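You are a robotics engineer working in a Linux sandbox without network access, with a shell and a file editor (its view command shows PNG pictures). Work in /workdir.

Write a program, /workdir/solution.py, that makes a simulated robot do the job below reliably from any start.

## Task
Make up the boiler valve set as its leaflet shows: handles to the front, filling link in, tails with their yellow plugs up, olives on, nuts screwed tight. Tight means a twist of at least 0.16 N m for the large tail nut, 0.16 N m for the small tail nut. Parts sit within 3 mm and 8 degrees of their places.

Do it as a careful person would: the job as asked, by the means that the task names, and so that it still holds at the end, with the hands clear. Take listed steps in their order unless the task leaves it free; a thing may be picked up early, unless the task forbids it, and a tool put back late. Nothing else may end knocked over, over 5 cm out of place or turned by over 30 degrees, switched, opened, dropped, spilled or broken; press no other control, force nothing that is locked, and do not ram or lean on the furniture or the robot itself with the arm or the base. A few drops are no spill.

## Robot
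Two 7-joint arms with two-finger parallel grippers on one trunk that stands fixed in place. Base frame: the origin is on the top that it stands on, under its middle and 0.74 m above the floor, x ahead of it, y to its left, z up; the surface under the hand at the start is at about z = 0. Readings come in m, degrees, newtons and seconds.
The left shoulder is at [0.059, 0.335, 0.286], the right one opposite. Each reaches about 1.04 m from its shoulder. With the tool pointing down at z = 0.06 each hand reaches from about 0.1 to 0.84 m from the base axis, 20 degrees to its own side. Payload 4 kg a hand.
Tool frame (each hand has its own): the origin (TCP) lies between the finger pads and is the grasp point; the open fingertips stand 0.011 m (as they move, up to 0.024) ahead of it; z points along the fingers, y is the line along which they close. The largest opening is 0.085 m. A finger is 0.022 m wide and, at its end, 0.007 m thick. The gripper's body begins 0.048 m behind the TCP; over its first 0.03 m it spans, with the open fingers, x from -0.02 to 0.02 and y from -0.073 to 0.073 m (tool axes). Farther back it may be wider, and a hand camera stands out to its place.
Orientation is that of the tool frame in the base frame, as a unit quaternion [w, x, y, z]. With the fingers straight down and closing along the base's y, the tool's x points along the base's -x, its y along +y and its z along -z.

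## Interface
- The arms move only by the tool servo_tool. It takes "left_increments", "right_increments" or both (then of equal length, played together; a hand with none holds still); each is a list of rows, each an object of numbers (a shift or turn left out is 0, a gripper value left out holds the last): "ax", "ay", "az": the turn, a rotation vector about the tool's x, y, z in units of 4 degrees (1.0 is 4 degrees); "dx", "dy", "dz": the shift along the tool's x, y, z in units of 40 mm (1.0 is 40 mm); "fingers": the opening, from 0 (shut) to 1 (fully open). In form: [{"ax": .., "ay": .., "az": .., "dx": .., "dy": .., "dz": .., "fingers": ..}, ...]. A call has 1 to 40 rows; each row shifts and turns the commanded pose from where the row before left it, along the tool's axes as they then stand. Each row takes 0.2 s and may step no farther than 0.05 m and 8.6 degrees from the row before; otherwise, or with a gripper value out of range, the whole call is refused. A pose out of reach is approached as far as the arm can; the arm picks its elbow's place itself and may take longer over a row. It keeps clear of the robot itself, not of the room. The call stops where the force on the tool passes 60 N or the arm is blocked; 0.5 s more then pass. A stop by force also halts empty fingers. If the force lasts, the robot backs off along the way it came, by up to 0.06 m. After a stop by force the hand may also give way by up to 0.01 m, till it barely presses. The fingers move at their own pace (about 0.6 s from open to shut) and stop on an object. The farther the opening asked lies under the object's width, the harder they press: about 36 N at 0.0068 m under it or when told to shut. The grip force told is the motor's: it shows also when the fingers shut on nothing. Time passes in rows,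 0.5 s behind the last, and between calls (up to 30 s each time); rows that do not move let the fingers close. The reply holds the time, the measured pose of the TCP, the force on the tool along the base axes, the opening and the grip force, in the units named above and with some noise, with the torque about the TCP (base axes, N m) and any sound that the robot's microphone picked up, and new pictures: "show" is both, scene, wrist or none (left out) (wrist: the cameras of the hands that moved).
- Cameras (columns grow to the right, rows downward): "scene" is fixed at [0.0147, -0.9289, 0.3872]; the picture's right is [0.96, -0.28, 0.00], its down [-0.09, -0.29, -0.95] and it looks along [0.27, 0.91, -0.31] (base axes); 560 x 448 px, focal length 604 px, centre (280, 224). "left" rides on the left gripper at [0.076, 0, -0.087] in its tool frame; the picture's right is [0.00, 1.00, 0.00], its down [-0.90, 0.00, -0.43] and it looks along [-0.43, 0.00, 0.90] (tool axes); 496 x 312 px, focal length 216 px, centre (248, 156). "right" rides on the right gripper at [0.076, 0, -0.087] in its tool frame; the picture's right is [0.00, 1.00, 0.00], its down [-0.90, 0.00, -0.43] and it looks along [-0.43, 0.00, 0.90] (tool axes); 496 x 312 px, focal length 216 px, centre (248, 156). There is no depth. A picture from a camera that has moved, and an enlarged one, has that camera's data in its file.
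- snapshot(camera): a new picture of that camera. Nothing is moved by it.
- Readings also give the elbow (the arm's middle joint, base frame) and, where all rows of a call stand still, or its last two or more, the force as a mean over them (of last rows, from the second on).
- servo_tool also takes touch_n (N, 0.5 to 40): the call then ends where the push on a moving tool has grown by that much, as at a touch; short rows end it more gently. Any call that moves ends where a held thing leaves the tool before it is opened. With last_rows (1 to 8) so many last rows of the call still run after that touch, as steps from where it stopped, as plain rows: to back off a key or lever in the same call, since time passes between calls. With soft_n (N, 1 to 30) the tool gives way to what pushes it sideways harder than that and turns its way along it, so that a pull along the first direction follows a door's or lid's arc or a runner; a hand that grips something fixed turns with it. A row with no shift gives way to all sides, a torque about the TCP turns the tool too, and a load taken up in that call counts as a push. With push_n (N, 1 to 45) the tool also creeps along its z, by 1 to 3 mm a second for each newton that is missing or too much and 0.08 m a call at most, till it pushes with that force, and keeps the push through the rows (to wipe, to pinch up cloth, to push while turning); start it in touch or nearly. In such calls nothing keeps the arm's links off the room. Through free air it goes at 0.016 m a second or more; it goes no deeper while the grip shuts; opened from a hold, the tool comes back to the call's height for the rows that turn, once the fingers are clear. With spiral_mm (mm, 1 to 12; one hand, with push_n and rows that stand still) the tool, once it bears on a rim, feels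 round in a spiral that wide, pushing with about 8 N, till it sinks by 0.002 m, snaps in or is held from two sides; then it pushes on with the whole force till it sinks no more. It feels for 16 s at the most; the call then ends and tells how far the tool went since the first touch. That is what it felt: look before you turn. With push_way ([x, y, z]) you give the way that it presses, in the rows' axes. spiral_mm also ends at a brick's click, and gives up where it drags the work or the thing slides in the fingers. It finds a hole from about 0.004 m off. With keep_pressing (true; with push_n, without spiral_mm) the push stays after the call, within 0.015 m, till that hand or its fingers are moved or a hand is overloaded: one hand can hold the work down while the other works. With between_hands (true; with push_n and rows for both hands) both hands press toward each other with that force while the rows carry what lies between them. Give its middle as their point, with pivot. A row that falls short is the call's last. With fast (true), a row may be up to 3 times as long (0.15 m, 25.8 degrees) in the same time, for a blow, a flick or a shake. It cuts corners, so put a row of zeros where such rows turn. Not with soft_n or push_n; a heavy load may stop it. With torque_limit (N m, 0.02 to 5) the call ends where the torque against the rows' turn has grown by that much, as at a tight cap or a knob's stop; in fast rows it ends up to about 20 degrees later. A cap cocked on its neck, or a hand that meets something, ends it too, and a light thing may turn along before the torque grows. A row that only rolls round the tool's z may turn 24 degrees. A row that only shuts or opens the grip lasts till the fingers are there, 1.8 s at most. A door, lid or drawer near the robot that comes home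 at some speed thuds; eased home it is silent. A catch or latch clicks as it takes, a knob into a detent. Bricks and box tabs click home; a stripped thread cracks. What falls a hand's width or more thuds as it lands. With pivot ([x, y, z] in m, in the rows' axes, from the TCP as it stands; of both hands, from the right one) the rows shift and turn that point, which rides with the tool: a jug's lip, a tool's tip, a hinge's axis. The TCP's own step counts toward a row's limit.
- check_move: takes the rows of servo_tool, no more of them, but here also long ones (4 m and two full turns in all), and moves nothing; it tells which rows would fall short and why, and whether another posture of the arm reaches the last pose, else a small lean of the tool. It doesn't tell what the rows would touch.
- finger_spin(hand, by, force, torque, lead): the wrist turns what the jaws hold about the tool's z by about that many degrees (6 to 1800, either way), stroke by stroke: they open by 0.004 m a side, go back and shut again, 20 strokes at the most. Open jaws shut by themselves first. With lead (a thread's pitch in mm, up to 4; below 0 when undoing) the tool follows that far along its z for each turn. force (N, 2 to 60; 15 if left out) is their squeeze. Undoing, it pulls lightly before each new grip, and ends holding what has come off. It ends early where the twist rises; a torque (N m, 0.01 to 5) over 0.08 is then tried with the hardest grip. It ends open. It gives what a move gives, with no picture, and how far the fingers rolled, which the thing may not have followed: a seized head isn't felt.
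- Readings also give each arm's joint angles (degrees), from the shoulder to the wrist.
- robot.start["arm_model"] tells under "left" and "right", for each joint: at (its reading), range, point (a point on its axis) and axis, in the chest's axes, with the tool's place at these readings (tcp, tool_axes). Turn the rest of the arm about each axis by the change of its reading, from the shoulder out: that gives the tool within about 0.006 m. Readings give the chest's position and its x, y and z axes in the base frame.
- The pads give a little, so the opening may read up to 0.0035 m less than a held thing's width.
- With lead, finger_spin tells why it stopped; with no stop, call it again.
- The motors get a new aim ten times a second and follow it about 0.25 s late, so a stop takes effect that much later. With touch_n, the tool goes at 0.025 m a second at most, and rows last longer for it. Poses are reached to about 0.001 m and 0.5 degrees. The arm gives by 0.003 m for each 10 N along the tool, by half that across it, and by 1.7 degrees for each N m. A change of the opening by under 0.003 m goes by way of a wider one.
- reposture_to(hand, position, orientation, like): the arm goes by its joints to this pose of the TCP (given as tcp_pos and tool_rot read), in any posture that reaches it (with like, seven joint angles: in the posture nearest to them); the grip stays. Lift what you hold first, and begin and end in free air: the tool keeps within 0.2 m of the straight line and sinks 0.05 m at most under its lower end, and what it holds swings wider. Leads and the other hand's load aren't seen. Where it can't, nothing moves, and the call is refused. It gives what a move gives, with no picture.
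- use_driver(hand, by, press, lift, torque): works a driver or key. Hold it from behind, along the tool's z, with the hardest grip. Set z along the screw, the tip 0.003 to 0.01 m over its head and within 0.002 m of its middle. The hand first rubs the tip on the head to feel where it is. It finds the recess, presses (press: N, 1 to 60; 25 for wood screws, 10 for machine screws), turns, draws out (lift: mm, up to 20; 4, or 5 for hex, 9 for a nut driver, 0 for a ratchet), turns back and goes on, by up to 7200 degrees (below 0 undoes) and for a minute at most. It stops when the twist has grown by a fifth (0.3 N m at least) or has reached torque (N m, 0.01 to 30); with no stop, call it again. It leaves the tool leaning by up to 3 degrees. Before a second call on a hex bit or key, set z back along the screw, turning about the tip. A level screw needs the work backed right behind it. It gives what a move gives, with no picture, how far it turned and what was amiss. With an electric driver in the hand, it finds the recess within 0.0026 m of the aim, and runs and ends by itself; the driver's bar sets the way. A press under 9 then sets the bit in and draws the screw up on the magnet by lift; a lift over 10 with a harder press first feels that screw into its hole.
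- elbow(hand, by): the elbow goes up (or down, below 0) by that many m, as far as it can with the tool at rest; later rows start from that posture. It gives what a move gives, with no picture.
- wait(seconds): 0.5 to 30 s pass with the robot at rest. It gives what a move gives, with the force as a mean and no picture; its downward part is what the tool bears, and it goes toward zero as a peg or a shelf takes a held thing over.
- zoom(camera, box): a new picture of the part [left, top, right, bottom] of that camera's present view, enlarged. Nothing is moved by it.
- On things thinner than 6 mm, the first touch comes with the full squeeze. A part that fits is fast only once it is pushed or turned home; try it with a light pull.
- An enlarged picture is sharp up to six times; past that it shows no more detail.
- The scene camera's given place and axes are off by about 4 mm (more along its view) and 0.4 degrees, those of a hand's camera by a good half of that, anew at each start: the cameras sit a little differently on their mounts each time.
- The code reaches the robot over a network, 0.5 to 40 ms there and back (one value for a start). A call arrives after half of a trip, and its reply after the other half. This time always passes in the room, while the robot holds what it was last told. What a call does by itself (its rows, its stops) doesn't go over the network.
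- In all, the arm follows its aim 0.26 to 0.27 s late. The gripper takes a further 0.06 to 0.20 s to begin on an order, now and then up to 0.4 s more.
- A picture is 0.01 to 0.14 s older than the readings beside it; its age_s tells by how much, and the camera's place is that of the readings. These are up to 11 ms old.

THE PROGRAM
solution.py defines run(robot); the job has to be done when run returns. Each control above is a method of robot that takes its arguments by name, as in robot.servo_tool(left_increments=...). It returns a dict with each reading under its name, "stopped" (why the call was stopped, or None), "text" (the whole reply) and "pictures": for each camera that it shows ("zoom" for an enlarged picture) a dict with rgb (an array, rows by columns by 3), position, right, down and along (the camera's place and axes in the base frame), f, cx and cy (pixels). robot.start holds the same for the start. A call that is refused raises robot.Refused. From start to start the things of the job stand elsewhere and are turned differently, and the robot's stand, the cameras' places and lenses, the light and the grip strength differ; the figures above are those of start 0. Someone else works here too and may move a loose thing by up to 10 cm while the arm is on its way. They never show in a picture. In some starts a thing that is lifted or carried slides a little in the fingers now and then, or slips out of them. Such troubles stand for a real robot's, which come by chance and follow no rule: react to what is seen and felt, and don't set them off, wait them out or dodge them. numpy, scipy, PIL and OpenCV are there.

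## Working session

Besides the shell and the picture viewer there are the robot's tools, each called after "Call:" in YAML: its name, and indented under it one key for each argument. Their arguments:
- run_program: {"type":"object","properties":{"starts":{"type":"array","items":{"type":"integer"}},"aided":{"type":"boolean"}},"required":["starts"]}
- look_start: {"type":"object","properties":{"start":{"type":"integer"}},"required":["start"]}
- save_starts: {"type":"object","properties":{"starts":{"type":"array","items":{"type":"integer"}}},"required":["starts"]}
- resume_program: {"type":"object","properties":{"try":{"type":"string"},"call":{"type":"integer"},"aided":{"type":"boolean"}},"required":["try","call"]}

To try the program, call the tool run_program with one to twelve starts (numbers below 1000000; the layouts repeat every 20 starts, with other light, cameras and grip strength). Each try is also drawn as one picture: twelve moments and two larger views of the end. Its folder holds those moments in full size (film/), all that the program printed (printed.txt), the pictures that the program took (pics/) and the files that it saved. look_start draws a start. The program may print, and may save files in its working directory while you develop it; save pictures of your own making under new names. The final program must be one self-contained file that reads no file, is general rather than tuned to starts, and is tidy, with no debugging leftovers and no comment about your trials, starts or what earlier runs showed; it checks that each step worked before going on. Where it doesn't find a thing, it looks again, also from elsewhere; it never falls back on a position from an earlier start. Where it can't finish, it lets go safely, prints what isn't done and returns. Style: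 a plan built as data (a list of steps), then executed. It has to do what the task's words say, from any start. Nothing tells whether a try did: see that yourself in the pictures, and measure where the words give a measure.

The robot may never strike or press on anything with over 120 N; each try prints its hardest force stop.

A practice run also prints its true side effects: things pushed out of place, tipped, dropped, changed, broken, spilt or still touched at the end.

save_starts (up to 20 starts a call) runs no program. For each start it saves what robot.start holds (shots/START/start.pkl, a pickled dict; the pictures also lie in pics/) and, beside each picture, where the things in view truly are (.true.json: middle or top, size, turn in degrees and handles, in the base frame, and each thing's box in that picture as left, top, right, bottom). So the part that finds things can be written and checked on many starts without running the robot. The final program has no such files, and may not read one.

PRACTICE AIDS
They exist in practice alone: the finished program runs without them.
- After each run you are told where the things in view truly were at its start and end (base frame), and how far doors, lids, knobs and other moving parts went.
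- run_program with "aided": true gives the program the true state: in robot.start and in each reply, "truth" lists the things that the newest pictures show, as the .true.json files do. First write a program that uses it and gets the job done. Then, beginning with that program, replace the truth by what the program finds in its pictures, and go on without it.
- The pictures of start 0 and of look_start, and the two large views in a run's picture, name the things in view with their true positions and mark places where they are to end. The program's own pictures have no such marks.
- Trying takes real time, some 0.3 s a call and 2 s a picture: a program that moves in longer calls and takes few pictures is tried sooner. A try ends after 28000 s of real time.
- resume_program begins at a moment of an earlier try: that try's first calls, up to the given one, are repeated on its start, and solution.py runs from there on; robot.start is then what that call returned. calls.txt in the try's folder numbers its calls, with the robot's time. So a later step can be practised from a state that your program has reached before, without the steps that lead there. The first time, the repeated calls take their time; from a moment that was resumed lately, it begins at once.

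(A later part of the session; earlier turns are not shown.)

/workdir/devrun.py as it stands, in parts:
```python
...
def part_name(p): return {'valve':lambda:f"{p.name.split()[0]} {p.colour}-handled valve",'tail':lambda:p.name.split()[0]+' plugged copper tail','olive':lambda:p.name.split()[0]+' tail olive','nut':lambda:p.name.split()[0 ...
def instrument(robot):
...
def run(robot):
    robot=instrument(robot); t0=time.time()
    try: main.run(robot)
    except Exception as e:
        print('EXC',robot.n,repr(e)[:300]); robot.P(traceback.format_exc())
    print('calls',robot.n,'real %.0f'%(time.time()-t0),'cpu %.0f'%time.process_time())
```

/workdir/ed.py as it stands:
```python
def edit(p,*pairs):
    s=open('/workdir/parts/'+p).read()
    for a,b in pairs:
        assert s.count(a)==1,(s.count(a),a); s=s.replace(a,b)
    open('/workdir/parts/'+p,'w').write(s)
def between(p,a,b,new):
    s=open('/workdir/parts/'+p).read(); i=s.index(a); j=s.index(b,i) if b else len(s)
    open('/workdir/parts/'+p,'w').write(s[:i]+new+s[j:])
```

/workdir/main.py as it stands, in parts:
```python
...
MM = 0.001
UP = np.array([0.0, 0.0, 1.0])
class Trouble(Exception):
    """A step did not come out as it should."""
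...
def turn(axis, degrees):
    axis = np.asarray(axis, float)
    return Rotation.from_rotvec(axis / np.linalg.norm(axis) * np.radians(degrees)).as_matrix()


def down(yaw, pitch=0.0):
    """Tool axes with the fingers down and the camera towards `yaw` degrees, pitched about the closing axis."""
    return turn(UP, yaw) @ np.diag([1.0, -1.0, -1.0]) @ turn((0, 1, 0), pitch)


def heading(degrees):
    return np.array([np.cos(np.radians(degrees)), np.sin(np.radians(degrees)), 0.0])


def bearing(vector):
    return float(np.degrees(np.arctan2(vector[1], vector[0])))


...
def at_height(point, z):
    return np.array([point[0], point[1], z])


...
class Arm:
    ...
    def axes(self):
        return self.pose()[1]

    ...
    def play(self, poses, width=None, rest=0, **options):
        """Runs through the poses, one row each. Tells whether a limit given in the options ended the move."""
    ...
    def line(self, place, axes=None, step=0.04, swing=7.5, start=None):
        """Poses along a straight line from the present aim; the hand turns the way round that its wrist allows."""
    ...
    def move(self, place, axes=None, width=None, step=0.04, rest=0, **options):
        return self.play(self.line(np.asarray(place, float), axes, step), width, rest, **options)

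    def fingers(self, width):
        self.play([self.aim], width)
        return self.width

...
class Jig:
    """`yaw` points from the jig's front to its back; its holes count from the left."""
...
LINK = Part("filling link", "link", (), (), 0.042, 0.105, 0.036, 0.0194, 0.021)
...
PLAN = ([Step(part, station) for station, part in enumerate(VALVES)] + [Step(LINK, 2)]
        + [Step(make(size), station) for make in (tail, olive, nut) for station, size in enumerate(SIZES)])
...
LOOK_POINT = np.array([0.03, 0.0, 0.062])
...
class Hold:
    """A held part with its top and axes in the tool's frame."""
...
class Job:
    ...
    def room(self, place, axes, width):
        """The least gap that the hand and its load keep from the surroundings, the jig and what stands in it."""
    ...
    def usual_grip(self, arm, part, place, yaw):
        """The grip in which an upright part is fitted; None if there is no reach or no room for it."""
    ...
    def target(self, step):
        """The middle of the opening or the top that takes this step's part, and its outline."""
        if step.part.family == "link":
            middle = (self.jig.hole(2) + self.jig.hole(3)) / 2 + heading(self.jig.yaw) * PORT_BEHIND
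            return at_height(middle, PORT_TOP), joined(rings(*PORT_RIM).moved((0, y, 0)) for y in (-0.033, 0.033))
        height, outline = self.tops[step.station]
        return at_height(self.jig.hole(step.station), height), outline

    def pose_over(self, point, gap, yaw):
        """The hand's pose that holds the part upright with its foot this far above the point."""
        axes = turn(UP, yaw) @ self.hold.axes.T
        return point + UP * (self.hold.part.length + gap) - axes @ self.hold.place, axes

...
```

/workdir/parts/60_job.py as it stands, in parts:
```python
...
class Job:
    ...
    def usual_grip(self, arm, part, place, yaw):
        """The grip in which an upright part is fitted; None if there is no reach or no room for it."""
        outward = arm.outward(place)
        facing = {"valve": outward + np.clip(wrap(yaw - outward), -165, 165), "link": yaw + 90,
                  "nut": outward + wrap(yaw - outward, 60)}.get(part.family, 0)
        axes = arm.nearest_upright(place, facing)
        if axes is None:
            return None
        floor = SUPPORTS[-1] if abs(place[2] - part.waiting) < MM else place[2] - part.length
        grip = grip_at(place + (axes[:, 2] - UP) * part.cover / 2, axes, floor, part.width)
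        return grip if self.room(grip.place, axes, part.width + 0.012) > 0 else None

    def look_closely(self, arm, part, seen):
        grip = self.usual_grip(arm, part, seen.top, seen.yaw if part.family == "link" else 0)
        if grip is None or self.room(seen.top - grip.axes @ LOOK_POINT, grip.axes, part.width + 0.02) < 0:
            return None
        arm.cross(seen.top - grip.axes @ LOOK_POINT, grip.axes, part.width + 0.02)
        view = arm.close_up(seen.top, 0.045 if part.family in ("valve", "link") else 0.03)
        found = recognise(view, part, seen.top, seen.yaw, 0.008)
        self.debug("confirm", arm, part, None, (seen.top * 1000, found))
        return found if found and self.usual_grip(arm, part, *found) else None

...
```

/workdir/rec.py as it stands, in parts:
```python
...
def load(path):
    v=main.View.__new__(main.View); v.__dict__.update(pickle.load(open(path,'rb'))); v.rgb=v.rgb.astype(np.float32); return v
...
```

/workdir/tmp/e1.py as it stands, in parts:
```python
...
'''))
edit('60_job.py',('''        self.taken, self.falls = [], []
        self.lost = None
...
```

```bash
cd /workdir && cat > t16.py <<'E'
"""offline: are all nominal grips, looks and carries within reach and room in every layout?"""
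from exp import *
from devrun import part_name
import glob,re,types
jigs={}
for f in sorted(glob.glob('runs/0[23]*_start*/dbg.txt')):
    n=int(re.search(r'start(\d+)',f).group(1))%20; s=open(f).read()
    P=[re.search(k+r' valve target.*?array\(\[([^]]*)\]',s) for k in('large red','large blue')]
    if all(P):
        a,b=[np.array(eval(m.group(1)))/1000 for m in P]; jigs[n]=Jig((a+b)/2,bearing(a-b)-90)
print(len(jigs),np.round([j.yaw for j in jigs.values()],1))
for n,jig in sorted(jigs.items()):
    st=pickle.load(open(f'shots/{n}/start.pkl','rb')); job=Job(types.SimpleNamespace(start=st)); job.jig=jig; job.origin=jig.middle
    T=[t for f in glob.glob(f'shots/{n}/pics/*.true.json') for t in json.load(open(f))['things']]
    out=[]
    for step in PLAN:
        p=step.part; arm=job.left if p.family=='valve' else job.right; worst=(1,0,0)
        for t in T:
            if t['name']!=part_name(p): continue
            top=np.r_[t['centre'][:2],p.waiting]; yaw=t['yaw']+90
            if p.family=='valve': top=top+heading(yaw)*(0.0045 if p.colour=='red' else -0.008)
            g=job.usual_grip(arm,p,top,yaw); g0=job.usual_grip(arm,p,top,yaw if p is LINK else 0)
            if g is None or g0 is None: print('NONE',n,p.name,top); continue
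            r=min(job.room(g.place,g.axes,p.width+0.012),job.room(top-g0.axes@LOOK_POINT,g0.axes,p.width+0.02))
            job.hold=Hold(p,g.axes.T@(top-g.place),g.axes.T@turn(UP,yaw if p.family in('valve','link') else bearing(g.axes[:,0])))
            clear=0.14 if p.tall else max(0.115,*(h for h,_ in job.tops))+0.012
            y=jig.yaw+90*(p.family=='nut'); place,axes=job.pose_over(at_height(job.target(step)[0]-heading(y)*0.04,clear),0,y)
            path=arm.line(place,axes,0.015,start=(at_height(g.place,place[2]),g.axes)); c=min(job.room(*q,p.width) for q in path); job.hold=None
            worst=min(worst,(r,c,np.degrees(np.arcsin(g.axes[2,0]))))
            if c<-MM: print('raise',n,p.name,round(c*1000,1))
        out.append(worst)
        if p.tall: job.tops[step.station]=(p.fitted,None)
    o=np.array(out); print(n,'room %.0f'%(o[:,0].min()*1000),PLAN[o[:,0].argmin()],'pitch',o[:,2].min().round(),o[:,2].max().round())
E
python3 t16.py
```

```text
19 [ 0.   0.  -0.1  0.1 -0.   0.1  0.1 -0.1 -0.   0.1  0.1 -0.   0.   0.1  0.1 -0.2  0.1 -0.1  0.1]
0 room 15 small blue valve at place 3 pitch -20.0 0.0
1 room 27 small blue valve at place 3 pitch -22.0 0.0
2 room 9 small blue valve at place 3 pitch -16.0 0.0
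3 room 7 small tail at place 2 pitch -4.0 0.0
4 room 24 small blue valve at place 3 pitch -22.0 2.0
5 room 15 small tail at place 2 pitch -6.0 4.0
6 room 18 small tail at place 2 pitch -8.0 0.0
7 room 14 small blue valve at place 3 pitch -28.0 6.0
8 room 23 small tail at place 2 pitch -26.0 2.0
9 room 26 small blue valve at place 3 pitch -18.0 0.0
10 room 22 small blue valve at place 3 pitch -20.0 0.0
12 room 32 large nut at place 1 pitch -18.0 0.0
13 room 8 small tail at place 2 pitch -6.0 0.0
14 room 34 small blue valve at place 3 pitch -18.0 0.0
15 room 36 small olive at place 2 pitch -16.0 0.0
16 room 34 small blue valve at place 3 pitch -16.0 0.0
17 room 29 small nut at place 2 pitch -26.0 0.0
18 room 15 small blue valve at place 3 pitch -10.0 10.0
19 room 24 small blue valve at place 3 pitch -24.0 0.0
```

```bash
cd /workdir && python3 - <<'E'
from ed import *
edit('60_job.py',("part.width + 0.012) > 0 else None","part.width + 0.012) > -0.004 else None"),
 ("grip.axes, part.width + 0.02) < 0:","grip.axes, part.width + 0.02) < -0.004:"))
E
python3 build.py
cat > droptest.py <<'E'
"""dev: the whole job with deliberate drops, to exercise the recovery"""
from devrun import *
import re
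class Enough(Exception): pass
def run(robot):
    n=int(re.search(r'start(\d+)',os.getcwd()).group(1)); rng=np.random.default_rng(n)
    from dropplan import schedule, LIMIT
    plan=schedule(n,rng); drops=bool(plan)
    robot=instrument(robot); t0=time.time()
    sight,carry,dbg=main.Job.sight_target,main.Job.carry_out,main.Job.debug
    def state(part):
        return [(np.round(np.array(t['centre'])*1000).astype(int).tolist(),t['tilt']) for t in robot.truth if t['name']==part_name(part)]
    def debug(self,tag,arm,part,hold,extra=None):
        dbg(self,tag,arm,part,hold,extra)
        if tag in('strays','rescue'): robot.P('      truth',state(part))
        if robot.n>LIMIT: raise Enough()
    def sight_target(self,arm,step):
        k=[s is step for s in main.PLAN].index(True)
        if k in plan:
            mode=plan.pop(k); p=step.part
            z=arm.aim[0][2]+rng.uniform(0.02,0.11)
            if mode=='odd' and not p.tall: z=arm.aim[0][2]+0.035
            arm.move(at_height(arm.aim[0],z),step=0.02)
            if mode=='odd':
                if p.tall: arm.move(arm.aim[0]+np.r_[rng.normal(size=2)*0.008,0],arm.aim[1]@turn((0,1,0),-rng.uniform(8,25)))
                elif p.family=='link': arm.move(arm.aim[0]+np.r_[0.02,0,0],arm.aim[1]@turn((1,0,0),rng.choice([-28,28])))
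                elif p.family=='nut':
                    arm.move(arm.aim[0]+np.r_[0.03,0,0.03]); arm.move(arm.aim[0],down(90,50))
                else: arm.move(arm.aim[0]+np.r_[rng.uniform(-0.0,0.06),rng.uniform(-0.06,0.06),0.02])
            if mode=='off': arm.move(np.r_[arm.aim[0][0]+rng.uniform(0.03,0.06),self.origin[1]+arm.way*rng.uniform(0.15,0.165),z+0.03*p.tall])
            arm.play([(arm.aim[0]+UP*0.02,arm.aim[1])],p.width+0.005,rest=4); arm.move(arm.aim[0]+UP*0.03); arm.fingers(0)
            robot.P('DROP',k,p.name,mode,round(z,3)); drop[p]=robot.n
            raise Trouble('dropped')
        return sight(self,arm,step)
    notes=[]; drop={}
    def carry_out(self,step,thorough):
        n0=robot.n; ok=carry(self,step,thorough)
        if thorough or not ok or drop.get(step.part,0)>n0: notes.append(f"{''.join(w[0] for w in step.part.name.split())}{step.station}{'T' if thorough else ''}:{'ok' if ok else 'no'}@{n0}+{robot.n-n0}")
        return ok
    main.Job.debug=debug
    if drops:
        main.Job.sight_target=sight_target; main.Job.carry_out=carry_out
        main.Job.tighten=lambda self,arm,part,top,yaw: arm.move(at_height(top,0.205),step=0.02)
        main.print=robot.P
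    try: main.run(robot)
    except Exception as e:
        print('EXC',robot.n,repr(e)[:200]); robot.P(traceback.format_exc())
    print(*notes,'calls',robot.n,'real %.0f'%(time.time()-t0),'cpu %.0f'%time.process_time())
E
cat > dropplan.py <<'E'
LIMIT=1400
def schedule(n,rng):
    if n in (52,53): return {}
    k=n%5; v=[int(x) for x in rng.permutation(4)]; t=[5+x for x in v]; o=[9+int(x) for x in rng.permutation(4)]; u=[13+int(x) for x in rng.permutation(4)]
    return [{v[0]:'odd',v[1]:'plain',o[0]:'odd',u[0]:'odd'},
            {4:'odd',t[0]:'odd',t[1]:'plain',u[0]:'plain'},
            {o[0]:'off',o[1]:'plain',u[0]:'odd',u[1]:'odd',4:'plain'},
            {v[0]:'off',t[0]:'off',o[0]:'plain',4:'odd'},
            {v[0]:'odd',t[0]:'odd',o[0]:'odd',o[1]:'plain'}][k]
E
cat solution.py
```

```text
import sys; sys.path.insert(0,'/workdir')
from droptest import run
```

Call:
run_program:
  starts: [52,53,54,55,56,57,58,59,60,61,62,63]
  aided: true

```text
start 52: the program ran to its end; ended at 1210 s after 918 calls; force stops 0; side effects: none; picture: runs/032_start52/film.png
truly, at the start (base frame, m): large red-handled valve middle [0.384, 0.347, 0.049], turned -89.0 degrees; large plugged copper tail middle [0.395, -0.489, 0.051], turned -88.0 degrees; large tail olive middle [0.24, -0.495, 0.028], turned -88.0 degrees; small red-handled valve middle [0.386, 0.232, 0.049], turned -89.0 degrees; small plugged copper tail middle [0.388, -0.303, 0.051], turned -88.0 degrees; small tail olive middle [0.233, -0.309, 0.029], turned -88.0 degrees; small blue-handled valve middle [0.489, 0.234, 0.049], turned -89.0 degrees; small plugged copper tail middle [0.39, -0.365, 0.051], turned -88.0 degrees; small tail olive middle [0.235, -0.371, 0.029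], turned -88.0 degrees; large blue-handled valve middle [0.486, 0.349, 0.049], turned -89.0 degrees; large plugged copper tail middle [0.392, -0.427, 0.051], turned -88.0 degrees; large tail olive middle [0.238, -0.433, 0.028], turned -88.0 degrees; filling link middle [0.305, 0.286, 0.029], turned -89.0 degrees; large tail nut middle [0.3, -0.509, 0.026], turned -1.0 degrees; small tail nut middle [0.289, -0.315, 0.026], turned -143.0 degrees; small tail nut middle [0.31, -0.368, 0.026], turned -88.0 degrees
truly, at the end (base frame, m): large red-handled valve middle [0.33, 0.029, 0.06], turned -92.0 degrees; large plugged copper tail middle [0.335, 0.028, 0.135], turned -154.0 degrees; small red-handled valve middle [0.33, -0.036, 0.06], turned -93.0 degrees; small plugged copper tail middle [0.335, -0.037, 0.135], turned 177.0 degrees; small blue-handled valve middle [0.343, -0.103, 0.06], turned -92.0 degrees; small plugged copper tail middle [0.335, -0.103, 0.135], turned 120.0 degrees; large blue-handled valve middle [0.342, -0.169, 0.06], turned -92.0 degrees; large plugged copper tail middle [0.335, -0.168, 0.135], turned -61.0 degrees; large tail olive middle [0.335, -0.168, 0.107], turned -94.0 degrees; filling link middle [0.367, -0.137, 0.092], turned -90.0 degrees; large tail nut middle [0.335, 0.029, 0.104], turned 156.0 degrees; small tail nut middle [0.335, -0.102, 0.104], turned -40.0 degrees; small tail nut middle [0.335, -0.037, 0.104], turned 19.0 degrees; large tail nut middle [0.335, -0.168, 0.104], turned 39.0 degrees; tail board middle [0.312, -0.398, 0.016], turned -88.0 degrees; blue t-shirt middle [0.52, -0.745, 0.03], its own corners (two of the hem, then the upper outer ends) [[0.605, -0.886, 0.006], [0.595, -0.72, 0.014], [0.553, -0.846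, 0.061], [0.593, -0.828, 0.011]], the middle of its top edge [0.627, -0.587, 0.022], 18% lying open
large olive at place 4: the large olive is not in its place
The valve set is made up.
calls 918 real 1846 cpu 29

start 53: the program ran to its end; ended at 1333 s after 908 calls; force stops 0; side effects: none; picture: runs/032_start53/film.png
truly, at the start (base frame, m): large red-handled valve middle [0.324, 0.381, 0.049], turned -80.0 degrees; large plugged copper tail middle [0.437, -0.423, 0.051], turned -95.0 degrees; large tail olive middle [0.282, -0.409, 0.028], turned -95.0 degrees; small red-handled valve middle [0.344, 0.267, 0.049], turned -80.0 degrees; small plugged copper tail middle [0.453, -0.237, 0.051], turned -95.0 degrees; small tail olive middle [0.299, -0.224, 0.029], turned -95.0 degrees; small blue-handled valve middle [0.445, 0.285, 0.049], turned -80.0 degrees; small plugged copper tail middle [0.448, -0.299, 0.051], turned -95.0 degrees; small tail olive middle [0.293, -0.285, 0.029], turned -95.0 degrees; large blue-handled valve middle [0.425, 0.398, 0.049], turned -80.0 degrees; large plugged copper tail middle [0.442, -0.361, 0.051], turned -95.0 degrees; large tail olive middle [0.288, -0.347, 0.028], turned -95.0 degrees; filling link middle [0.255, 0.308, 0.029], turned -80.0 degrees; large tail nut middle [0.357, -0.416, 0.026], turned -95.0 degrees; small tail nut middle [0.374, -0.23, 0.026], turned -95.0 degrees; small tail nut middle [0.368, -0.292, 0.026], turned -95.0 degrees
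truly, at the end (base frame, m): large red-handled valve middle [0.33, 0.079, 0.06], turned -90.0 degrees; large plugged copper tail middle [0.437, -0.423, 0.051], turned -95.0 degrees; large tail olive middle [0.282, -0.409, 0.028], turned -95.0 degrees; small red-handled valve middle [0.685, 0.399, 0.017], turned -75.0 degrees; small plugged copper tail middle [0.453, -0.237, 0.051], turned -95.0 degrees; small tail olive middle [0.299, -0.224, 0.029], turned -95.0 degrees; small blue-handled valve middle [0.344, -0.053, 0.06], turned -90.0 degrees; small plugged copper tail middle [0.448, -0.299, 0.051], turned -95.0 degrees; small tail olive middle [0.293, -0.285, 0.029], turned -95.0 degrees; large blue-handled valve middle [0.343, -0.118, 0.06], turned -90.0 degrees; large plugged copper tail middle [0.442, -0.361, 0.051], turned -95.0 degrees; large tail olive middle [0.288, -0.347, 0.028], turned -95.0 degrees; filling link middle [0.255, 0.308, 0.029], turned -80.0 degrees; large tail nut middle [0.357, -0.416, 0.026], turned -95.0 degrees; small tail nut middle [0.374, -0.23, 0.026], turned -95.0 degrees; small tail nut middle [0.368, -0.292, 0.026], turned -95.0 degrees
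small red valve at place 2: the left arm did not get through: stopped in row 11 (left hand): the held thing left the tool; the commanded pose is now the measured one
small red valve at place 2: the left arm did not get through: stopped in row 12 (left hand): the held thing left the tool; the commanded pose is now the measured one
small red valve at place 2: the small red valve is not to be seen standing on its board
small red valve at place 2: something is in the way of the small red valve
small red valve at place 2: the left arm did not get through: stopped in row 7 (left hand): the held thing left the tool; the commanded pose is now the measured one
small red valve at place 2: the left arm did not get through: stopped in row 13 (left hand): the held thing left the tool; the commanded pose is now the measured one
small red valve at place 2: the small red valve is not to be seen
small red valve at place 2: the small red valve is not to be seen
Not done: small red valve at place 2, filling link at place 3, large tail at place 1, small tail at place 2, small tail at place 3, large tail at place 4, large olive at place 1, small olive at place 2, small olive at place 3, large olive at place 4, large nut at place 1, small nut at place 2, small nut at place 3, large nut at place 4
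calls 908 real 1543 cpu 215

start 54: the program ran to its end; ended at 1722 s after 1143 calls; force stops 0; side effects: none; picture: runs/032_start54/film.png
truly, at the start (base frame, m): large red-handled valve middle [0.333, 0.251, 0.049], turned -88.0 degrees; large plugged copper tail middle [0.387, -0.544, 0.051], turned -89.0 degrees; small red-handled valve middle [0.337, 0.136, 0.049], turned -88.0 degrees; small plugged copper tail middle [0.382, -0.358, 0.051], turned -89.0 degrees; small blue-handled valve middle [0.44, 0.14, 0.049], turned -88.0 degrees; small plugged copper tail middle [0.384, -0.42, 0.051], turned -89.0 degrees; large blue-handled valve middle [0.435, 0.255, 0.049], turned -88.0 degrees; large plugged copper tail middle [0.385, -0.482, 0.051], turned -89.0 degrees; large tail olive middle [0.23, -0.486, 0.028], turned -89.0 degrees; filling link middle [0.255, 0.189, 0.029], turned -88.0 degrees; large tail nut middle [0.307, -0.546, 0.026], turned -89.0 degrees; small tail nut middle [0.302, -0.36, 0.026], turned -89.0 degrees; small tail nut middle [0.304, -0.422, 0.026], turned -89.0 degrees; large tail nut middle [0.289, -0.479, 0.026], turned 2.0 degrees; valve set leaflet middle [0.613, -0.146, 0.133], turned -91.0 degrees; valve jig middle [0.335, -0.12, 0.028], turned -90.0 degrees
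truly, at the end (base frame, m): large red-handled valve middle [0.33, -0.021, 0.06], turned -90.0 degrees; large plugged copper tail middle [0.339, -0.6, 0.011], turned 90.0 degrees; large tail olive middle [0.232, -0.548, 0.028], turned -89.0 degrees; small red-handled valve middle [0.33, -0.087, 0.06], turned -90.0 degrees; small plugged copper tail middle [0.335, -0.154, 0.135], turned -89.0 degrees; small tail olive middle [0.227, -0.362, 0.029], turned -89.0 degrees; small blue-handled valve middle [0.343, -0.154, 0.06], turned -90.0 degrees; small plugged copper tail middle [0.335, -0.087, 0.135], turned -89.0 degrees; small tail olive middle [0.229, -0.424, 0.029], turned -89.0 degrees; large blue-handled valve middle [0.342, -0.219, 0.06], turned -90.0 degrees; large plugged copper tail middle [0.335, -0.021, 0.135], turned -89.0 degrees; large tail olive middle [0.23, -0.486, 0.028], turned -89.0 degrees; filling link middle [0.368, -0.187, 0.092], turned -90.0 degrees; large tail nut middle [0.305, -0.544, 0.026], turned -89.0 degrees; small tail nut middle [0.302, -0.36, 0.026], turned -89.0 degrees; small tail nut middle [0.304, -0.422, 0.026], turned -89.0 degrees
lrv0:no@32+52 lrv0T:ok@199+201 lt0:ok@447+65 lt3:no@584+17 lt3T:no@601+267 lt3T:no@868+272 calls 1143 real 2225 cpu 370

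start 55: the program ran to its end; ended at 1820 s after 1402 calls; force stops 0; side effects: none; picture: runs/032_start55/film.png
truly, at the start (base frame, m): large red-handled valve middle [0.336, 0.315, 0.049], turned -87.0 degrees; large plugged copper tail middle [0.38, -0.482, 0.051], turned -99.0 degrees; large tail olive middle [0.227, -0.458, 0.028], turned -99.0 degrees; small red-handled valve middle [0.342, 0.2, 0.049], turned -87.0 degrees; small plugged copper tail middle [0.41, -0.299, 0.051], turned -99.0 degrees; small tail olive middle [0.257, -0.274, 0.029], turned -99.0 degrees; small blue-handled valve middle [0.446, 0.206, 0.049], turned -87.0 degrees; small plugged copper tail middle [0.4, -0.36, 0.051], turned -99.0 degrees; small tail olive middle [0.247, -0.335, 0.029], turned -99.0 degrees; large blue-handled valve middle [0.438, 0.321, 0.049], turned -87.0 degrees; large plugged copper tail middle [0.39, -0.421, 0.051], turned -99.0 degrees; large tail olive middle [0.237, -0.396, 0.028], turned -99.0 degrees; filling link middle [0.26, 0.251, 0.029], turned -87.0 degrees; large tail nut middle [0.301, -0.469, 0.026], turned -99.0 degrees; small tail nut middle [0.314, -0.297, 0.026], turned 149.0 degrees; small tail nut middle [0.321, -0.347, 0.026], turned -99.0 degrees
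truly, at the end (base frame, m): large red-handled valve middle [0.33, 0.028, 0.06], turned -90.0 degrees; large plugged copper tail middle [0.335, 0.028, 0.135], turned -101.0 degrees; small red-handled valve middle [0.33, -0.038, 0.06], turned -90.0 degrees; small plugged copper tail middle [0.335, -0.038, 0.135], turned -99.0 degrees; small blue-handled valve middle [0.343, -0.103, 0.06], turned -89.0 degrees; small plugged copper tail middle [0.335, -0.103, 0.135], turned -99.0 degrees; large blue-handled valve middle [0.342, -0.168, 0.06], turned -90.0 degrees; large plugged copper tail middle [0.335, -0.168, 0.135], turned -98.0 degrees; filling link middle [0.367, -0.135, 0.092], turned -90.0 degrees; large tail nut middle [0.301, -0.47, 0.026], turned -99.0 degrees; small tail nut middle [0.313, -0.298, 0.026], turned 149.0 degrees; small tail nut middle [0.32, -0.347, 0.026], turned -99.0 degrees; large tail nut middle [0.311, -0.408, 0.026], turned -99.0 degrees; tail board middle [0.314, -0.378, 0.016], turned -99.0 degrees; black van tray middle [0.265, 0.755, 0.015], turned -90.0 degrees; folded red t-shirt middle [0.114, -0.889, 0.029], turned -89.0 degrees
EXC 1402 Enough()
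lrv0:ok@30+65 lbv3:no@155+35 lbv3T:ok@190+234 so2:no@723+149 lo3:no@872+214 so2T:ok@1086+95 calls 1402 real 2070 cpu 181

start 56: the program ran to its end; ended at 1693 s after 858 calls; force stops 0; side effects: none; picture: runs/032_start56/film.png
truly, at the start (base frame, m): large red-handled valve middle [0.349, 0.324, 0.049], turned -98.0 degrees; large plugged copper tail middle [0.359, -0.491, 0.051], turned -96.0 degrees; large tail olive middle [0.205, -0.474, 0.028], turned -96.0 degrees; small red-handled valve middle [0.333, 0.21, 0.049], turned -98.0 degrees; small plugged copper tail middle [0.38, -0.306, 0.051], turned -96.0 degrees; small tail olive middle [0.226, -0.289, 0.029], turned -96.0 degrees; small blue-handled valve middle [0.435, 0.196, 0.049], turned -98.0 degrees; small plugged copper tail middle [0.373, -0.368, 0.051], turned -96.0 degrees; small tail olive middle [0.219, -0.351, 0.029], turned -96.0 degrees; large blue-handled valve middle [0.45, 0.31, 0.049], turned -98.0 degrees; large plugged copper tail middle [0.366, -0.429, 0.051], turned -96.0 degrees; large tail olive middle [0.212, -0.412, 0.028], turned -96.0 degrees; filling link middle [0.261, 0.276, 0.029], turned -98.0 degrees; large tail nut middle [0.285, -0.5, 0.026], turned -43.0 degrees; small tail nut middle [0.3, -0.297, 0.026], turned -96.0 degrees; small tail nut middle [0.293, -0.359, 0.026], turned -96.0 degrees
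truly, at the end (base frame, m): large red-handled valve middle [0.33, 0.03, 0.06], turned -90.0 degrees; large plugged copper tail middle [0.359, -0.491, 0.051], turned -96.0 degrees; large tail olive middle [0.205, -0.474, 0.028], turned -96.0 degrees; small red-handled valve middle [0.33, -0.036, 0.06], turned -90.0 degrees; small plugged copper tail middle [0.38, -0.306, 0.051], turned -96.0 degrees; small tail olive middle [0.226, -0.289, 0.029], turned -96.0 degrees; small blue-handled valve middle [0.343, -0.102, 0.06], turned -90.0 degrees; small plugged copper tail middle [0.373, -0.368, 0.051], turned -96.0 degrees; small tail olive middle [0.219, -0.351, 0.029], turned -96.0 degrees; large blue-handled valve middle [0.343, -0.169, 0.06], turned -89.0 degrees; large plugged copper tail middle [0.366, -0.429, 0.051], turned -96.0 degrees; large tail olive middle [0.212, -0.412, 0.028], turned -96.0 degrees; filling link middle [0.666, 0.288, 0.009], turned -12.0 degrees; large tail nut middle [0.285, -0.5, 0.026], turned -43.0 degrees; small tail nut middle [0.3, -0.297, 0.026], turned -96.0 degrees; small tail nut middle [0.293, -0.359, 0.026], turned -96.0 degrees
fl2:no@188+47 fl2T:no@235+298 fl2T:no@533+322 calls 858 real 2383 cpu 653

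start 57: the program ran to its end; ended at 1907 s after 1403 calls; force stops 0; side effects: none; picture: runs/032_start57/film.png
truly, at the start (base frame, m): large red-handled valve middle [0.285, 0.379, 0.049], turned -83.0 degrees; large plugged copper tail middle [0.332, -0.438, 0.051], turned -98.0 degrees; small red-handled valve middle [0.299, 0.265, 0.049], turned -83.0 degrees; small plugged copper tail middle [0.358, -0.253, 0.051], turned -98.0 degrees; small blue-handled valve middle [0.402, 0.278, 0.049], turned -83.0 degrees; small plugged copper tail middle [0.349, -0.315, 0.051], turned -98.0 degrees; large blue-handled valve middle [0.387, 0.392, 0.049], turned -83.0 degrees; large plugged copper tail middle [0.341, -0.376, 0.051], turned -98.0 degrees; filling link middle [0.213, 0.309, 0.029], turned -83.0 degrees; large tail nut middle [0.253, -0.426, 0.026], turned -98.0 degrees; small tail nut middle [0.279, -0.242, 0.026], turned -98.0 degrees; small tail nut middle [0.27, -0.304, 0.026], turned -98.0 degrees; large tail nut middle [0.261, -0.365, 0.026], turned -98.0 degrees; valve jig middle [0.285, -0.02, 0.028], turned -90.0 degrees; valve set leaflet middle [0.574, -0.029, 0.133], turned -89.0 degrees; valve board middle [0.308, 0.321, 0.009], turned -83.0 degrees
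truly, at the end (base frame, m): large red-handled valve middle [0.28, 0.079, 0.06], turned -90.0 degrees; small red-handled valve middle [0.28, 0.014, 0.06], turned -89.0 degrees; small plugged copper tail middle [0.285, 0.014, 0.135], turned -98.0 degrees; small blue-handled valve middle [0.293, -0.053, 0.06], turned -89.0 degrees; small plugged copper tail middle [0.285, -0.053, 0.135], turned -98.0 degrees; large blue-handled valve middle [0.292, -0.118, 0.06], turned -90.0 degrees; large plugged copper tail middle [0.285, -0.118, 0.135], turned -99.0 degrees; filling link middle [0.319, -0.085, 0.092], turned -90.0 degrees; large tail nut middle [0.251, -0.423, 0.026], turned -98.0 degrees; small tail nut middle [0.348, -0.267, 0.026], turned -96.0 degrees; small tail nut middle [0.269, -0.3, 0.026], turned -99.0 degrees; large tail nut middle [0.26, -0.362, 0.026], turned -99.0 degrees; tail board middle [0.264, -0.332, 0.016], turned -98.0 degrees; valve board middle [0.308, 0.321, 0.009], turned -83.0 degrees; yellow sock tray middle [0.475, 0.845, 0.015], turned -90.0 degrees; black van tray middle [0.215, 0.805, 0.015], turned -90.0 degrees
EXC 1402 Enough()
fl2:ok@173+63 so2:no@459+98 lo3:no@557+241 calls 1402 real 2205 cpu 204

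start 58: the program ran to its end; ended at 2328 s after 1403 calls; force stops 0; side effects: vs flow valve is still touched; picture: runs/032_start58/film.png
truly, at the start (base frame, m): large red-handled valve middle [0.345, 0.429, 0.049], turned -87.0 degrees; large plugged copper tail middle [0.425, -0.339, 0.051], turned -83.0 degrees; large tail olive middle [0.271, -0.358, 0.028], turned -83.0 degrees; small red-handled valve middle [0.352, 0.314, 0.049], turned -87.0 degrees; small plugged copper tail middle [0.403, -0.155, 0.051], turned -83.0 degrees; small tail olive middle [0.249, -0.173, 0.029], turned -83.0 degrees; small blue-handled valve middle [0.455, 0.32, 0.049], turned -87.0 degrees; small plugged copper tail middle [0.41, -0.216, 0.051], turned -83.0 degrees; small tail olive middle [0.257, -0.235, 0.029], turned -83.0 degrees; large blue-handled valve middle [0.448, 0.435, 0.049], turned -87.0 degrees; large plugged copper tail middle [0.418, -0.278, 0.051], turned -83.0 degrees; large tail olive middle [0.264, -0.296, 0.028], turned -83.0 degrees; filling link middle [0.269, 0.364, 0.029], turned -87.0 degrees; large tail nut middle [0.346, -0.349, 0.026], turned -83.0 degrees; small tail nut middle [0.324, -0.164, 0.026], turned -83.0 degrees; small tail nut middle [0.331, -0.226, 0.026], turned -83.0 degrees
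truly, at the end (base frame, m): large red-handled valve middle [0.579, 0.356, 0.019], turned -5.0 degrees; large plugged copper tail middle [0.425, -0.339, 0.051], turned -83.0 degrees; large tail olive middle [0.271, -0.358, 0.028], turned -83.0 degrees; small red-handled valve middle [0.606, 0.45, 0.044], turned -77.0 degrees; small plugged copper tail middle [0.403, -0.155, 0.051], turned -83.0 degrees; small tail olive middle [0.249, -0.173, 0.029], turned -83.0 degrees; small blue-handled valve middle [0.343, 0.047, 0.06], turned -89.0 degrees; small plugged copper tail middle [0.41, -0.216, 0.051], turned -83.0 degrees; small tail olive middle [0.257, -0.235, 0.029], turned -83.0 degrees; large blue-handled valve middle [0.343, -0.018, 0.06], turned -90.0 degrees; large plugged copper tail middle [0.418, -0.278, 0.051], turned -83.0 degrees; large tail olive middle [0.264, -0.296, 0.028], turned -83.0 degrees; filling link middle [0.269, 0.364, 0.029], turned -87.0 degrees; large tail nut middle [0.346, -0.349, 0.026], turned -83.0 degrees; small tail nut middle [0.324, -0.164, 0.026], turned -83.0 degrees; small tail nut middle [0.331, -0.226, 0.026], turned -83.0 degrees
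EXC 1403 Enough()
lrv0:no@28+156 srv1:no@184+139 calls 1403 real 2664 cpu 445

start 59: the program ran to its end; ended at 2008 s after 1417 calls; force stops 0; side effects: none; picture: runs/032_start59/film.png
truly, at the start (base frame, m): large red-handled valve middle [0.298, 0.355, 0.049], turned -96.0 degrees; large plugged copper tail middle [0.337, -0.439, 0.051], turned -93.0 degrees; large tail olive middle [0.182, -0.431, 0.028], turned -93.0 degrees; small red-handled valve middle [0.286, 0.24, 0.049], turned -96.0 degrees; small plugged copper tail middle [0.346, -0.253, 0.051], turned -93.0 degrees; small blue-handled valve middle [0.389, 0.23, 0.049], turned -96.0 degrees; small plugged copper tail middle [0.343, -0.315, 0.051], turned -93.0 degrees; large blue-handled valve middle [0.4, 0.344, 0.049], turned -96.0 degrees; large plugged copper tail middle [0.34, -0.377, 0.051], turned -93.0 degrees; large tail olive middle [0.185, -0.369, 0.028], turned -93.0 degrees; filling link middle [0.212, 0.303, 0.029], turned -96.0 degrees; large tail nut middle [0.257, -0.435, 0.026], turned -93.0 degrees; small tail nut middle [0.266, -0.249, 0.026], turned -93.0 degrees; small tail nut middle [0.263, -0.311, 0.026], turned -93.0 degrees; large tail nut middle [0.26, -0.373, 0.026], turned -93.0 degrees; valve set leaflet middle [0.533, -0.089, 0.133], turned -85.0 degrees
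truly, at the end (base frame, m): large red-handled valve middle [0.28, 0.079, 0.06], turned -90.0 degrees; large plugged copper tail middle [0.286, 0.079, 0.135], turned -93.0 degrees; large tail olive middle [0.182, -0.431, 0.028], turned -93.0 degrees; small red-handled valve middle [0.28, 0.013, 0.06], turned -90.0 degrees; small plugged copper tail middle [0.596, -0.357, 0.046], turned -72.0 degrees; small blue-handled valve middle [0.294, -0.052, 0.06], turned -90.0 degrees; small plugged copper tail middle [0.286, 0.013, 0.135], turned -93.0 degrees; small tail olive middle [0.188, -0.307, 0.029], turned -93.0 degrees; large blue-handled valve middle [0.292, -0.119, 0.06], turned -88.0 degrees; large plugged copper tail middle [0.285, -0.12, 0.135], turned -92.0 degrees; large tail olive middle [0.185, -0.369, 0.028], turned -93.0 degrees; filling link middle [0.318, -0.086, 0.092], turned -91.0 degrees; large tail nut middle [0.257, -0.435, 0.026], turned -93.0 degrees; small tail nut middle [0.266, -0.249, 0.026], turned -93.0 degrees; small tail nut middle [0.263, -0.311, 0.026], turned -93.0 degrees; large tail nut middle [0.26, -0.373, 0.026], turned -93.0 degrees
EXC 1417 Enough()
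sbv2:no@102+45 sbv2T:ok@189+112 st2:no@419+66 calls 1417 real 2400 cpu 317

start 60: the program ran to its end; ended at 1847 s after 1402 calls; force stops 0; side effects: vs flow valve is still touched; picture: runs/032_start60/film.png
truly, at the start (base frame, m): large red-handled valve middle [0.294, 0.33, 0.049], turned -92.0 degrees; large plugged copper tail middle [0.378, -0.426, 0.051], turned -86.0 degrees; large tail olive middle [0.223, -0.438, 0.028], turned -86.0 degrees; small red-handled valve middle [0.29, 0.215, 0.049], turned -92.0 degrees; small plugged copper tail middle [0.364, -0.241, 0.051], turned -86.0 degrees; small blue-handled valve middle [0.394, 0.212, 0.049], turned -92.0 degrees; small plugged copper tail middle [0.369, -0.302, 0.051], turned -86.0 degrees; large blue-handled valve middle [0.397, 0.327, 0.049], turned -92.0 degrees; large plugged copper tail middle [0.373, -0.364, 0.051], turned -86.0 degrees; large tail olive middle [0.219, -0.376, 0.028], turned -86.0 degrees; filling link middle [0.212, 0.273, 0.029], turned -92.0 degrees; large tail nut middle [0.298, -0.432, 0.026], turned -86.0 degrees; small tail nut middle [0.284, -0.247, 0.026], turned -86.0 degrees; small tail nut middle [0.298, -0.298, 0.026], turned 77.0 degrees; large tail nut middle [0.293, -0.37, 0.026], turned -86.0 degrees; valve set leaflet middle [0.575, -0.061, 0.133], turned -90.0 degrees
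truly, at the end (base frame, m): large red-handled valve middle [0.592, 0.428, 0.044], turned -132.0 degrees; large plugged copper tail middle [0.378, -0.426, 0.051], turned -86.0 degrees; large tail olive middle [0.223, -0.438, 0.028], turned -86.0 degrees; small red-handled valve middle [0.28, 0.013, 0.06], turned -90.0 degrees; small plugged copper tail middle [0.364, -0.241, 0.051], turned -86.0 degrees; small tail olive middle [0.209, -0.252, 0.029], turned -86.0 degrees; small blue-handled valve middle [0.293, -0.053, 0.06], turned -90.0 degrees; small plugged copper tail middle [0.369, -0.302, 0.051], turned -86.0 degrees; small tail olive middle [0.214, -0.314, 0.029], turned -86.0 degrees; large blue-handled valve middle [0.417, 0.325, 0.04], turned -92.0 degrees; large plugged copper tail middle [0.373, -0.364, 0.051], turned -86.0 degrees; large tail olive middle [0.219, -0.376, 0.028], turned -86.0 degrees; filling link middle [0.212, 0.273, 0.029], turned -92.0 degrees; large tail nut middle [0.298, -0.432, 0.026], turned -86.0 degrees; small tail nut middle [0.284, -0.247, 0.026], turned -86.0 degrees; small tail nut middle [0.298, -0.298, 0.026], turned 77.0 degrees
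EXC 1402 Enough()
lrv0:no@28+49 lbv3:no@160+46 calls 1402 real 1818 cpu 107

start 61: the program ran to its end; ended at 1562 s after 806 calls; force stops 0; side effects: none; picture: runs/032_start61/film.png
truly, at the start (base frame, m): large red-handled valve middle [0.334, 0.289, 0.049], turned -86.0 degrees; large plugged copper tail middle [0.362, -0.466, 0.051], turned -93.0 degrees; large tail olive middle [0.207, -0.457, 0.028], turned -93.0 degrees; small red-handled valve middle [0.343, 0.175, 0.049], turned -86.0 degrees; small plugged copper tail middle [0.372, -0.28, 0.051], turned -93.0 degrees; small blue-handled valve middle [0.446, 0.182, 0.049], turned -86.0 degrees; small plugged copper tail middle [0.369, -0.342, 0.051], turned -93.0 degrees; large blue-handled valve middle [0.436, 0.297, 0.049], turned -86.0 degrees; large plugged copper tail middle [0.366, -0.404, 0.051], turned -93.0 degrees; large tail olive middle [0.211, -0.395, 0.028], turned -93.0 degrees; filling link middle [0.259, 0.224, 0.029], turned -86.0 degrees; large tail nut middle [0.273, -0.475, 0.026], turned -35.0 degrees; small tail nut middle [0.277, -0.267, 0.026], turned -17.0 degrees; small tail nut middle [0.289, -0.337, 0.026], turned -93.0 degrees; large tail nut middle [0.286, -0.399, 0.026], turned -93.0 degrees; valve jig middle [0.335, -0.07, 0.028], turned -90.0 degrees
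truly, at the end (base frame, m): large red-handled valve middle [0.33, 0.029, 0.06], turned -90.0 degrees; large plugged copper tail middle [0.362, -0.466, 0.051], turned -93.0 degrees; large tail olive middle [0.207, -0.457, 0.028], turned -93.0 degrees; small red-handled valve middle [0.33, -0.037, 0.06], turned -90.0 degrees; small plugged copper tail middle [0.372, -0.28, 0.051], turned -93.0 degrees; small tail olive middle [0.218, -0.271, 0.029], turned -93.0 degrees; small blue-handled valve middle [0.344, -0.104, 0.06], turned -90.0 degrees; small plugged copper tail middle [0.369, -0.342, 0.051], turned -93.0 degrees; small tail olive middle [0.214, -0.333, 0.029], turned -93.0 degrees; large blue-handled valve middle [0.343, -0.169, 0.06], turned -90.0 degrees; large plugged copper tail middle [0.366, -0.404, 0.051], turned -93.0 degrees; large tail olive middle [0.211, -0.395, 0.028], turned -93.0 degrees; filling link middle [0.576, 0.3, 0.023], turned -81.0 degrees; large tail nut middle [0.273, -0.475, 0.026], turned -35.0 degrees; small tail nut middle [0.277, -0.267, 0.026], turned -17.0 degrees; small tail nut middle [0.289, -0.337, 0.026], turned -93.0 degrees
fl2:no@184+50 fl2T:no@234+334 fl2T:no@568+235 calls 806 real 2255 cpu 597

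start 62: the program ran to its end; ended at 1891 s after 1412 calls; force stops 0; side effects: none; picture: runs/032_start62/film.png
truly, at the start (base frame, m): large red-handled valve middle [0.3, 0.368, 0.049], turned -91.0 degrees; large plugged copper tail middle [0.395, -0.373, 0.051], turned -86.0 degrees; small red-handled valve middle [0.298, 0.253, 0.049], turned -91.0 degrees; small plugged copper tail middle [0.382, -0.187, 0.051], turned -86.0 degrees; small blue-handled valve middle [0.401, 0.252, 0.049], turned -91.0 degrees; small plugged copper tail middle [0.386, -0.249, 0.051], turned -86.0 degrees; small tail olive middle [0.232, -0.26, 0.029], turned -86.0 degrees; large blue-handled valve middle [0.402, 0.367, 0.049], turned -91.0 degrees; large plugged copper tail middle [0.391, -0.311, 0.051], turned -86.0 degrees; filling link middle [0.219, 0.31, 0.029], turned -91.0 degrees; large tail nut middle [0.328, -0.371, 0.026], turned -59.0 degrees; small tail nut middle [0.302, -0.193, 0.026], turned -86.0 degrees; small tail nut middle [0.302, -0.245, 0.026], turned -96.0 degrees; large tail nut middle [0.311, -0.317, 0.026], turned -86.0 degrees; valve jig middle [0.285, 0.03, 0.028], turned -90.0 degrees; valve set leaflet middle [0.564, -0.083, 0.133], turned -87.0 degrees
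truly, at the end (base frame, m): large red-handled valve middle [0.28, 0.129, 0.06], turned -90.0 degrees; small red-handled valve middle [0.28, 0.064, 0.06], turned -90.0 degrees; small blue-handled valve middle [0.294, -0.003, 0.06], turned -90.0 degrees; small tail olive middle [0.582, -0.394, 0.004], turned 161.0 degrees; large blue-handled valve middle [0.293, -0.069, 0.06], turned -90.0 degrees; large plugged copper tail middle [0.285, -0.069, 0.135], turned -86.0 degrees; large tail olive middle [0.361, -0.156, 0.004], turned -100.0 degrees; filling link middle [0.319, -0.035, 0.092], turned -90.0 degrees; large tail nut middle [0.546, -0.455, 0.009], turned 44.0 degrees; small tail nut middle [0.593, -0.345, 0.009], turned -166.0 degrees; small tail nut middle [0.456, -0.225, 0.012], turned 106.0 degrees; large tail nut middle [0.521, -0.324, 0.009], turned 177.0 degrees; tail board middle [0.335, -0.343, 0.016], turned -64.0 degrees; blue t-shirt middle [0.492, -0.692, 0.029], its own corners (two of the hem, then the upper outer ends) [[0.578, -0.833, 0.006], [0.567, -0.668, 0.014], [0.525, -0.794, 0.06], [0.565, -0.775, 0.011]], the middle of its top edge [0.601, -0.533, 0.022], 18% lying open; valve board middle [0.314, 0.308, 0.009], turned -91.0 degrees; valve set leaflet middle [0.593, -0.08, 0.133], turned -87.0 degrees
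EXC 1412 Enough()
fl2:ok@167+66 lo0:ok@431+62 so2:no@530+116 lo3:no@646+63 so2T:no@709+308 calls 1412 real 2313 cpu 235

start 63: the program ran to its end; ended at 2070 s after 1402 calls; force stops 0; side effects: none; picture: runs/032_start63/film.png
truly, at the start (base frame, m): large red-handled valve middle [0.334, 0.336, 0.049], turned -89.0 degrees; large plugged copper tail middle [0.454, -0.475, 0.051], turned -91.0 degrees; large tail olive middle [0.299, -0.473, 0.028], turned -91.0 degrees; small red-handled valve middle [0.336, 0.221, 0.049], turned -89.0 degrees; small plugged copper tail middle [0.457, -0.289, 0.051], turned -91.0 degrees; small tail olive middle [0.302, -0.287, 0.029], turned -91.0 degrees; small blue-handled valve middle [0.439, 0.223, 0.049], turned -89.0 degrees; small plugged copper tail middle [0.456, -0.351, 0.051], turned -91.0 degrees; small tail olive middle [0.301, -0.349, 0.029], turned -91.0 degrees; large blue-handled valve middle [0.436, 0.338, 0.049], turned -89.0 degrees; large plugged copper tail middle [0.455, -0.413, 0.051], turned -91.0 degrees; large tail olive middle [0.3, -0.411, 0.028], turned -91.0 degrees; filling link middle [0.255, 0.275, 0.029], turned -89.0 degrees; large tail nut middle [0.383, -0.474, 0.026], turned -95.0 degrees; small tail nut middle [0.377, -0.288, 0.026], turned -91.0 degrees; small tail nut middle [0.376, -0.35, 0.026], turned -91.0 degrees
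truly, at the end (base frame, m): large red-handled valve middle [0.33, 0.029, 0.06], turned -90.0 degrees; large plugged copper tail middle [0.454, -0.475, 0.051], turned -91.0 degrees; large tail olive middle [0.299, -0.473, 0.028], turned -91.0 degrees; small red-handled valve middle [0.33, -0.037, 0.06], turned -90.0 degrees; small plugged copper tail middle [0.457, -0.289, 0.051], turned -91.0 degrees; small tail olive middle [0.302, -0.287, 0.029], turned -91.0 degrees; small blue-handled valve middle [0.344, -0.103, 0.06], turned -90.0 degrees; small plugged copper tail middle [0.456, -0.351, 0.051], turned -91.0 degrees; small tail olive middle [0.301, -0.349, 0.029], turned -91.0 degrees; large blue-handled valve middle [0.343, -0.169, 0.06], turned -90.0 degrees; large plugged copper tail middle [0.455, -0.413, 0.051], turned -91.0 degrees; large tail olive middle [0.3, -0.411, 0.028], turned -91.0 degrees; filling link middle [0.312, 0.28, 0.04], turned -92.0 degrees; large tail nut middle [0.383, -0.474, 0.026], turned -95.0 degrees; small tail nut middle [0.377, -0.288, 0.026], turned -91.0 degrees; small tail nut middle [0.376, -0.35, 0.026], turned -91.0 degrees
EXC 1402 Enough()
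lbv3:no@143+40 lbv3T:ok@183+1150 fl2:no@1333+58 calls 1402 real 2096 cpu 126
```

```bash
cd /workdir; cp -r parts tmp/parts_032
cat > dbg.sh <<'E'
#!/bin/bash
sed -E 's/np.float64\(([-0-9.]{1,5})[0-9e-]*\)/\1/g; s/([0-9]\.[0-9]{2})[0-9]+/\1/g; s/array//g; s/  +/ /g; s/ F\[[^]]*\]//; s/ t[0-9]+ / /; s/(large|small) (red |blue )?(valve|tail|olive|nut) //; s/filling link //; s/([0-9]{2,3})\.[0-9]* ?([],])/\1\2/g; s/\(\[ ?/[/g; s/\]\)/]/g; s/the (left|right) arm did not get through: stopped in row [0-9]+ .(left|right) hand.: //' runs/$1/dbg.txt | cut -c1-${2:-170}
E
./dbg.sh 032_start63 150 | sed -n '/DROP/,$p' | grep -v "carry\|^ *truth" | head -50
```

```text
DROP 3 off 0.13
at place 4: dropped
#162 trouble w0.0 dropped
at place 4: the large blue valve is not to be seen standing on its board
#182 trouble w85.2 the large blue valve is not to be seen standing on its board
#198 strays w85.2 ([469, 84, 211], [([503, 181, 19], 90, 0.72)]
#213 examined w85.2 ([503, 181, 20], 89, 0.78)
#218 rescue w40.2 ([503, 182, 34], -98, 44)
at place 4: something is in the way of the large blue valve
#220 trouble w41.0 something is in the way of the large blue valve
#236 strays w85.5 ([469, 84, 211], [([503, 181, 18], 91, 0.71)]
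#251 examined w85.5 ([503, 181, 20], 89, 0.78)
#256 rescue w40.5 ([502, 173, 36], -98, 8)
#260 gripped w26.2 err[ 0.2 -52.4 26] yaw-7.0 tilt90
at place 4: the held thing left the tool; the commanded pose is now the measured one
#264 trouble w0.2 the held thing left the tool; the commanded pose is now the measured one
#281 strays w85.1 ([502, 173, 105], [([499, 189, 20], 90, 0.79)]
#296 examined w85.1 ([499, 189, 20], 89, 0.78)
#301 rescue w40.2 ([499, 191, 32], -87, 54)
at place 4: something is in the way of the large blue valve
#303 trouble w40.2 something is in the way of the large blue valve
#319 strays w85.3 ([502, 173, 105], [([499, 189, 20], 90, 0.79)]
#334 examined w85.3 ([499, 189, 19], 89, 0.78)
#339 rescue w40.7 ([500, 178, 36], -87, -2)
#349 gripped w26.9 err[ 9.4 -52.9 27] yaw3.0 tilt90
#354 set down w26.2 (-90, -90, [0.26, 0.21, 12])
#371 strays w85.2 ([581, 300, 0. ], [([580, 345, 21], 89, 0.74)]
#386 examined w84.9 ([581, 345, 21], 89, 0.77)
#389 rescue w40.2 ([581, 346, 34], -88, 44)
#399 gripped w26.6 err[ 8.9 -51.7 25] yaw2.0 tilt90
#404 set down w25.6 (-45, -118, [-0.15, -0.87, -6.2 ])
#423 strays w85.2 ([581, 300, 0. ], [([596, 216, 20], 89, 0.73)]
#438 examined w85.2 ([597, 216, 20], 89, 0.76)
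#443 rescue w40.8 ([599, 227, 36], 76, 0)
#453 gripped w26.9 err[19.5 49.3 25] yaw166.0 tilt90
#458 set down w26.9 (-89, -90, [0.76, -0.7 , 7.25])
#475 strays w85.1 ([573, 382, 0. ], [([574, 424, 20], 89, 0.73)]
#490 examined w85.1 ([574, 424, 20], 89, 0.74)
#493 rescue w40.9 ([574, 424, 34], -89, 44)
#499 gripped w26.7 err[ -7.6 -51.9 25] yaw-1.0 tilt90
#504 set down w25.7 (-45, -100, [0.23, -1.7 , -4.28])
#523 strays w85.0 ([573, 382, 0. ], [([528, 325, 20], 88, 0.73)]
#538 examined w85.0 ([529, 325, 18], 90, 0.76)
#541 rescue w40.9 ([529, 325, 33], 80, 46)
#545 gripped w26.8 err[ 1.7 54.4 27] yaw171.0 tilt90
#550 set down w25.7 (-44, 80, [-0.23, 0.61, -4.2 ])
at place 4: the large blue valve does not stand up
#554 trouble w45.4 the large blue valve does not stand up
#568 strays w85.2 ([607, 256, 0. ], [([585, 329, 19], 89, 0.72)]
#583 examined w85.2 ([585, 329, 19], 90, 0.73)
```

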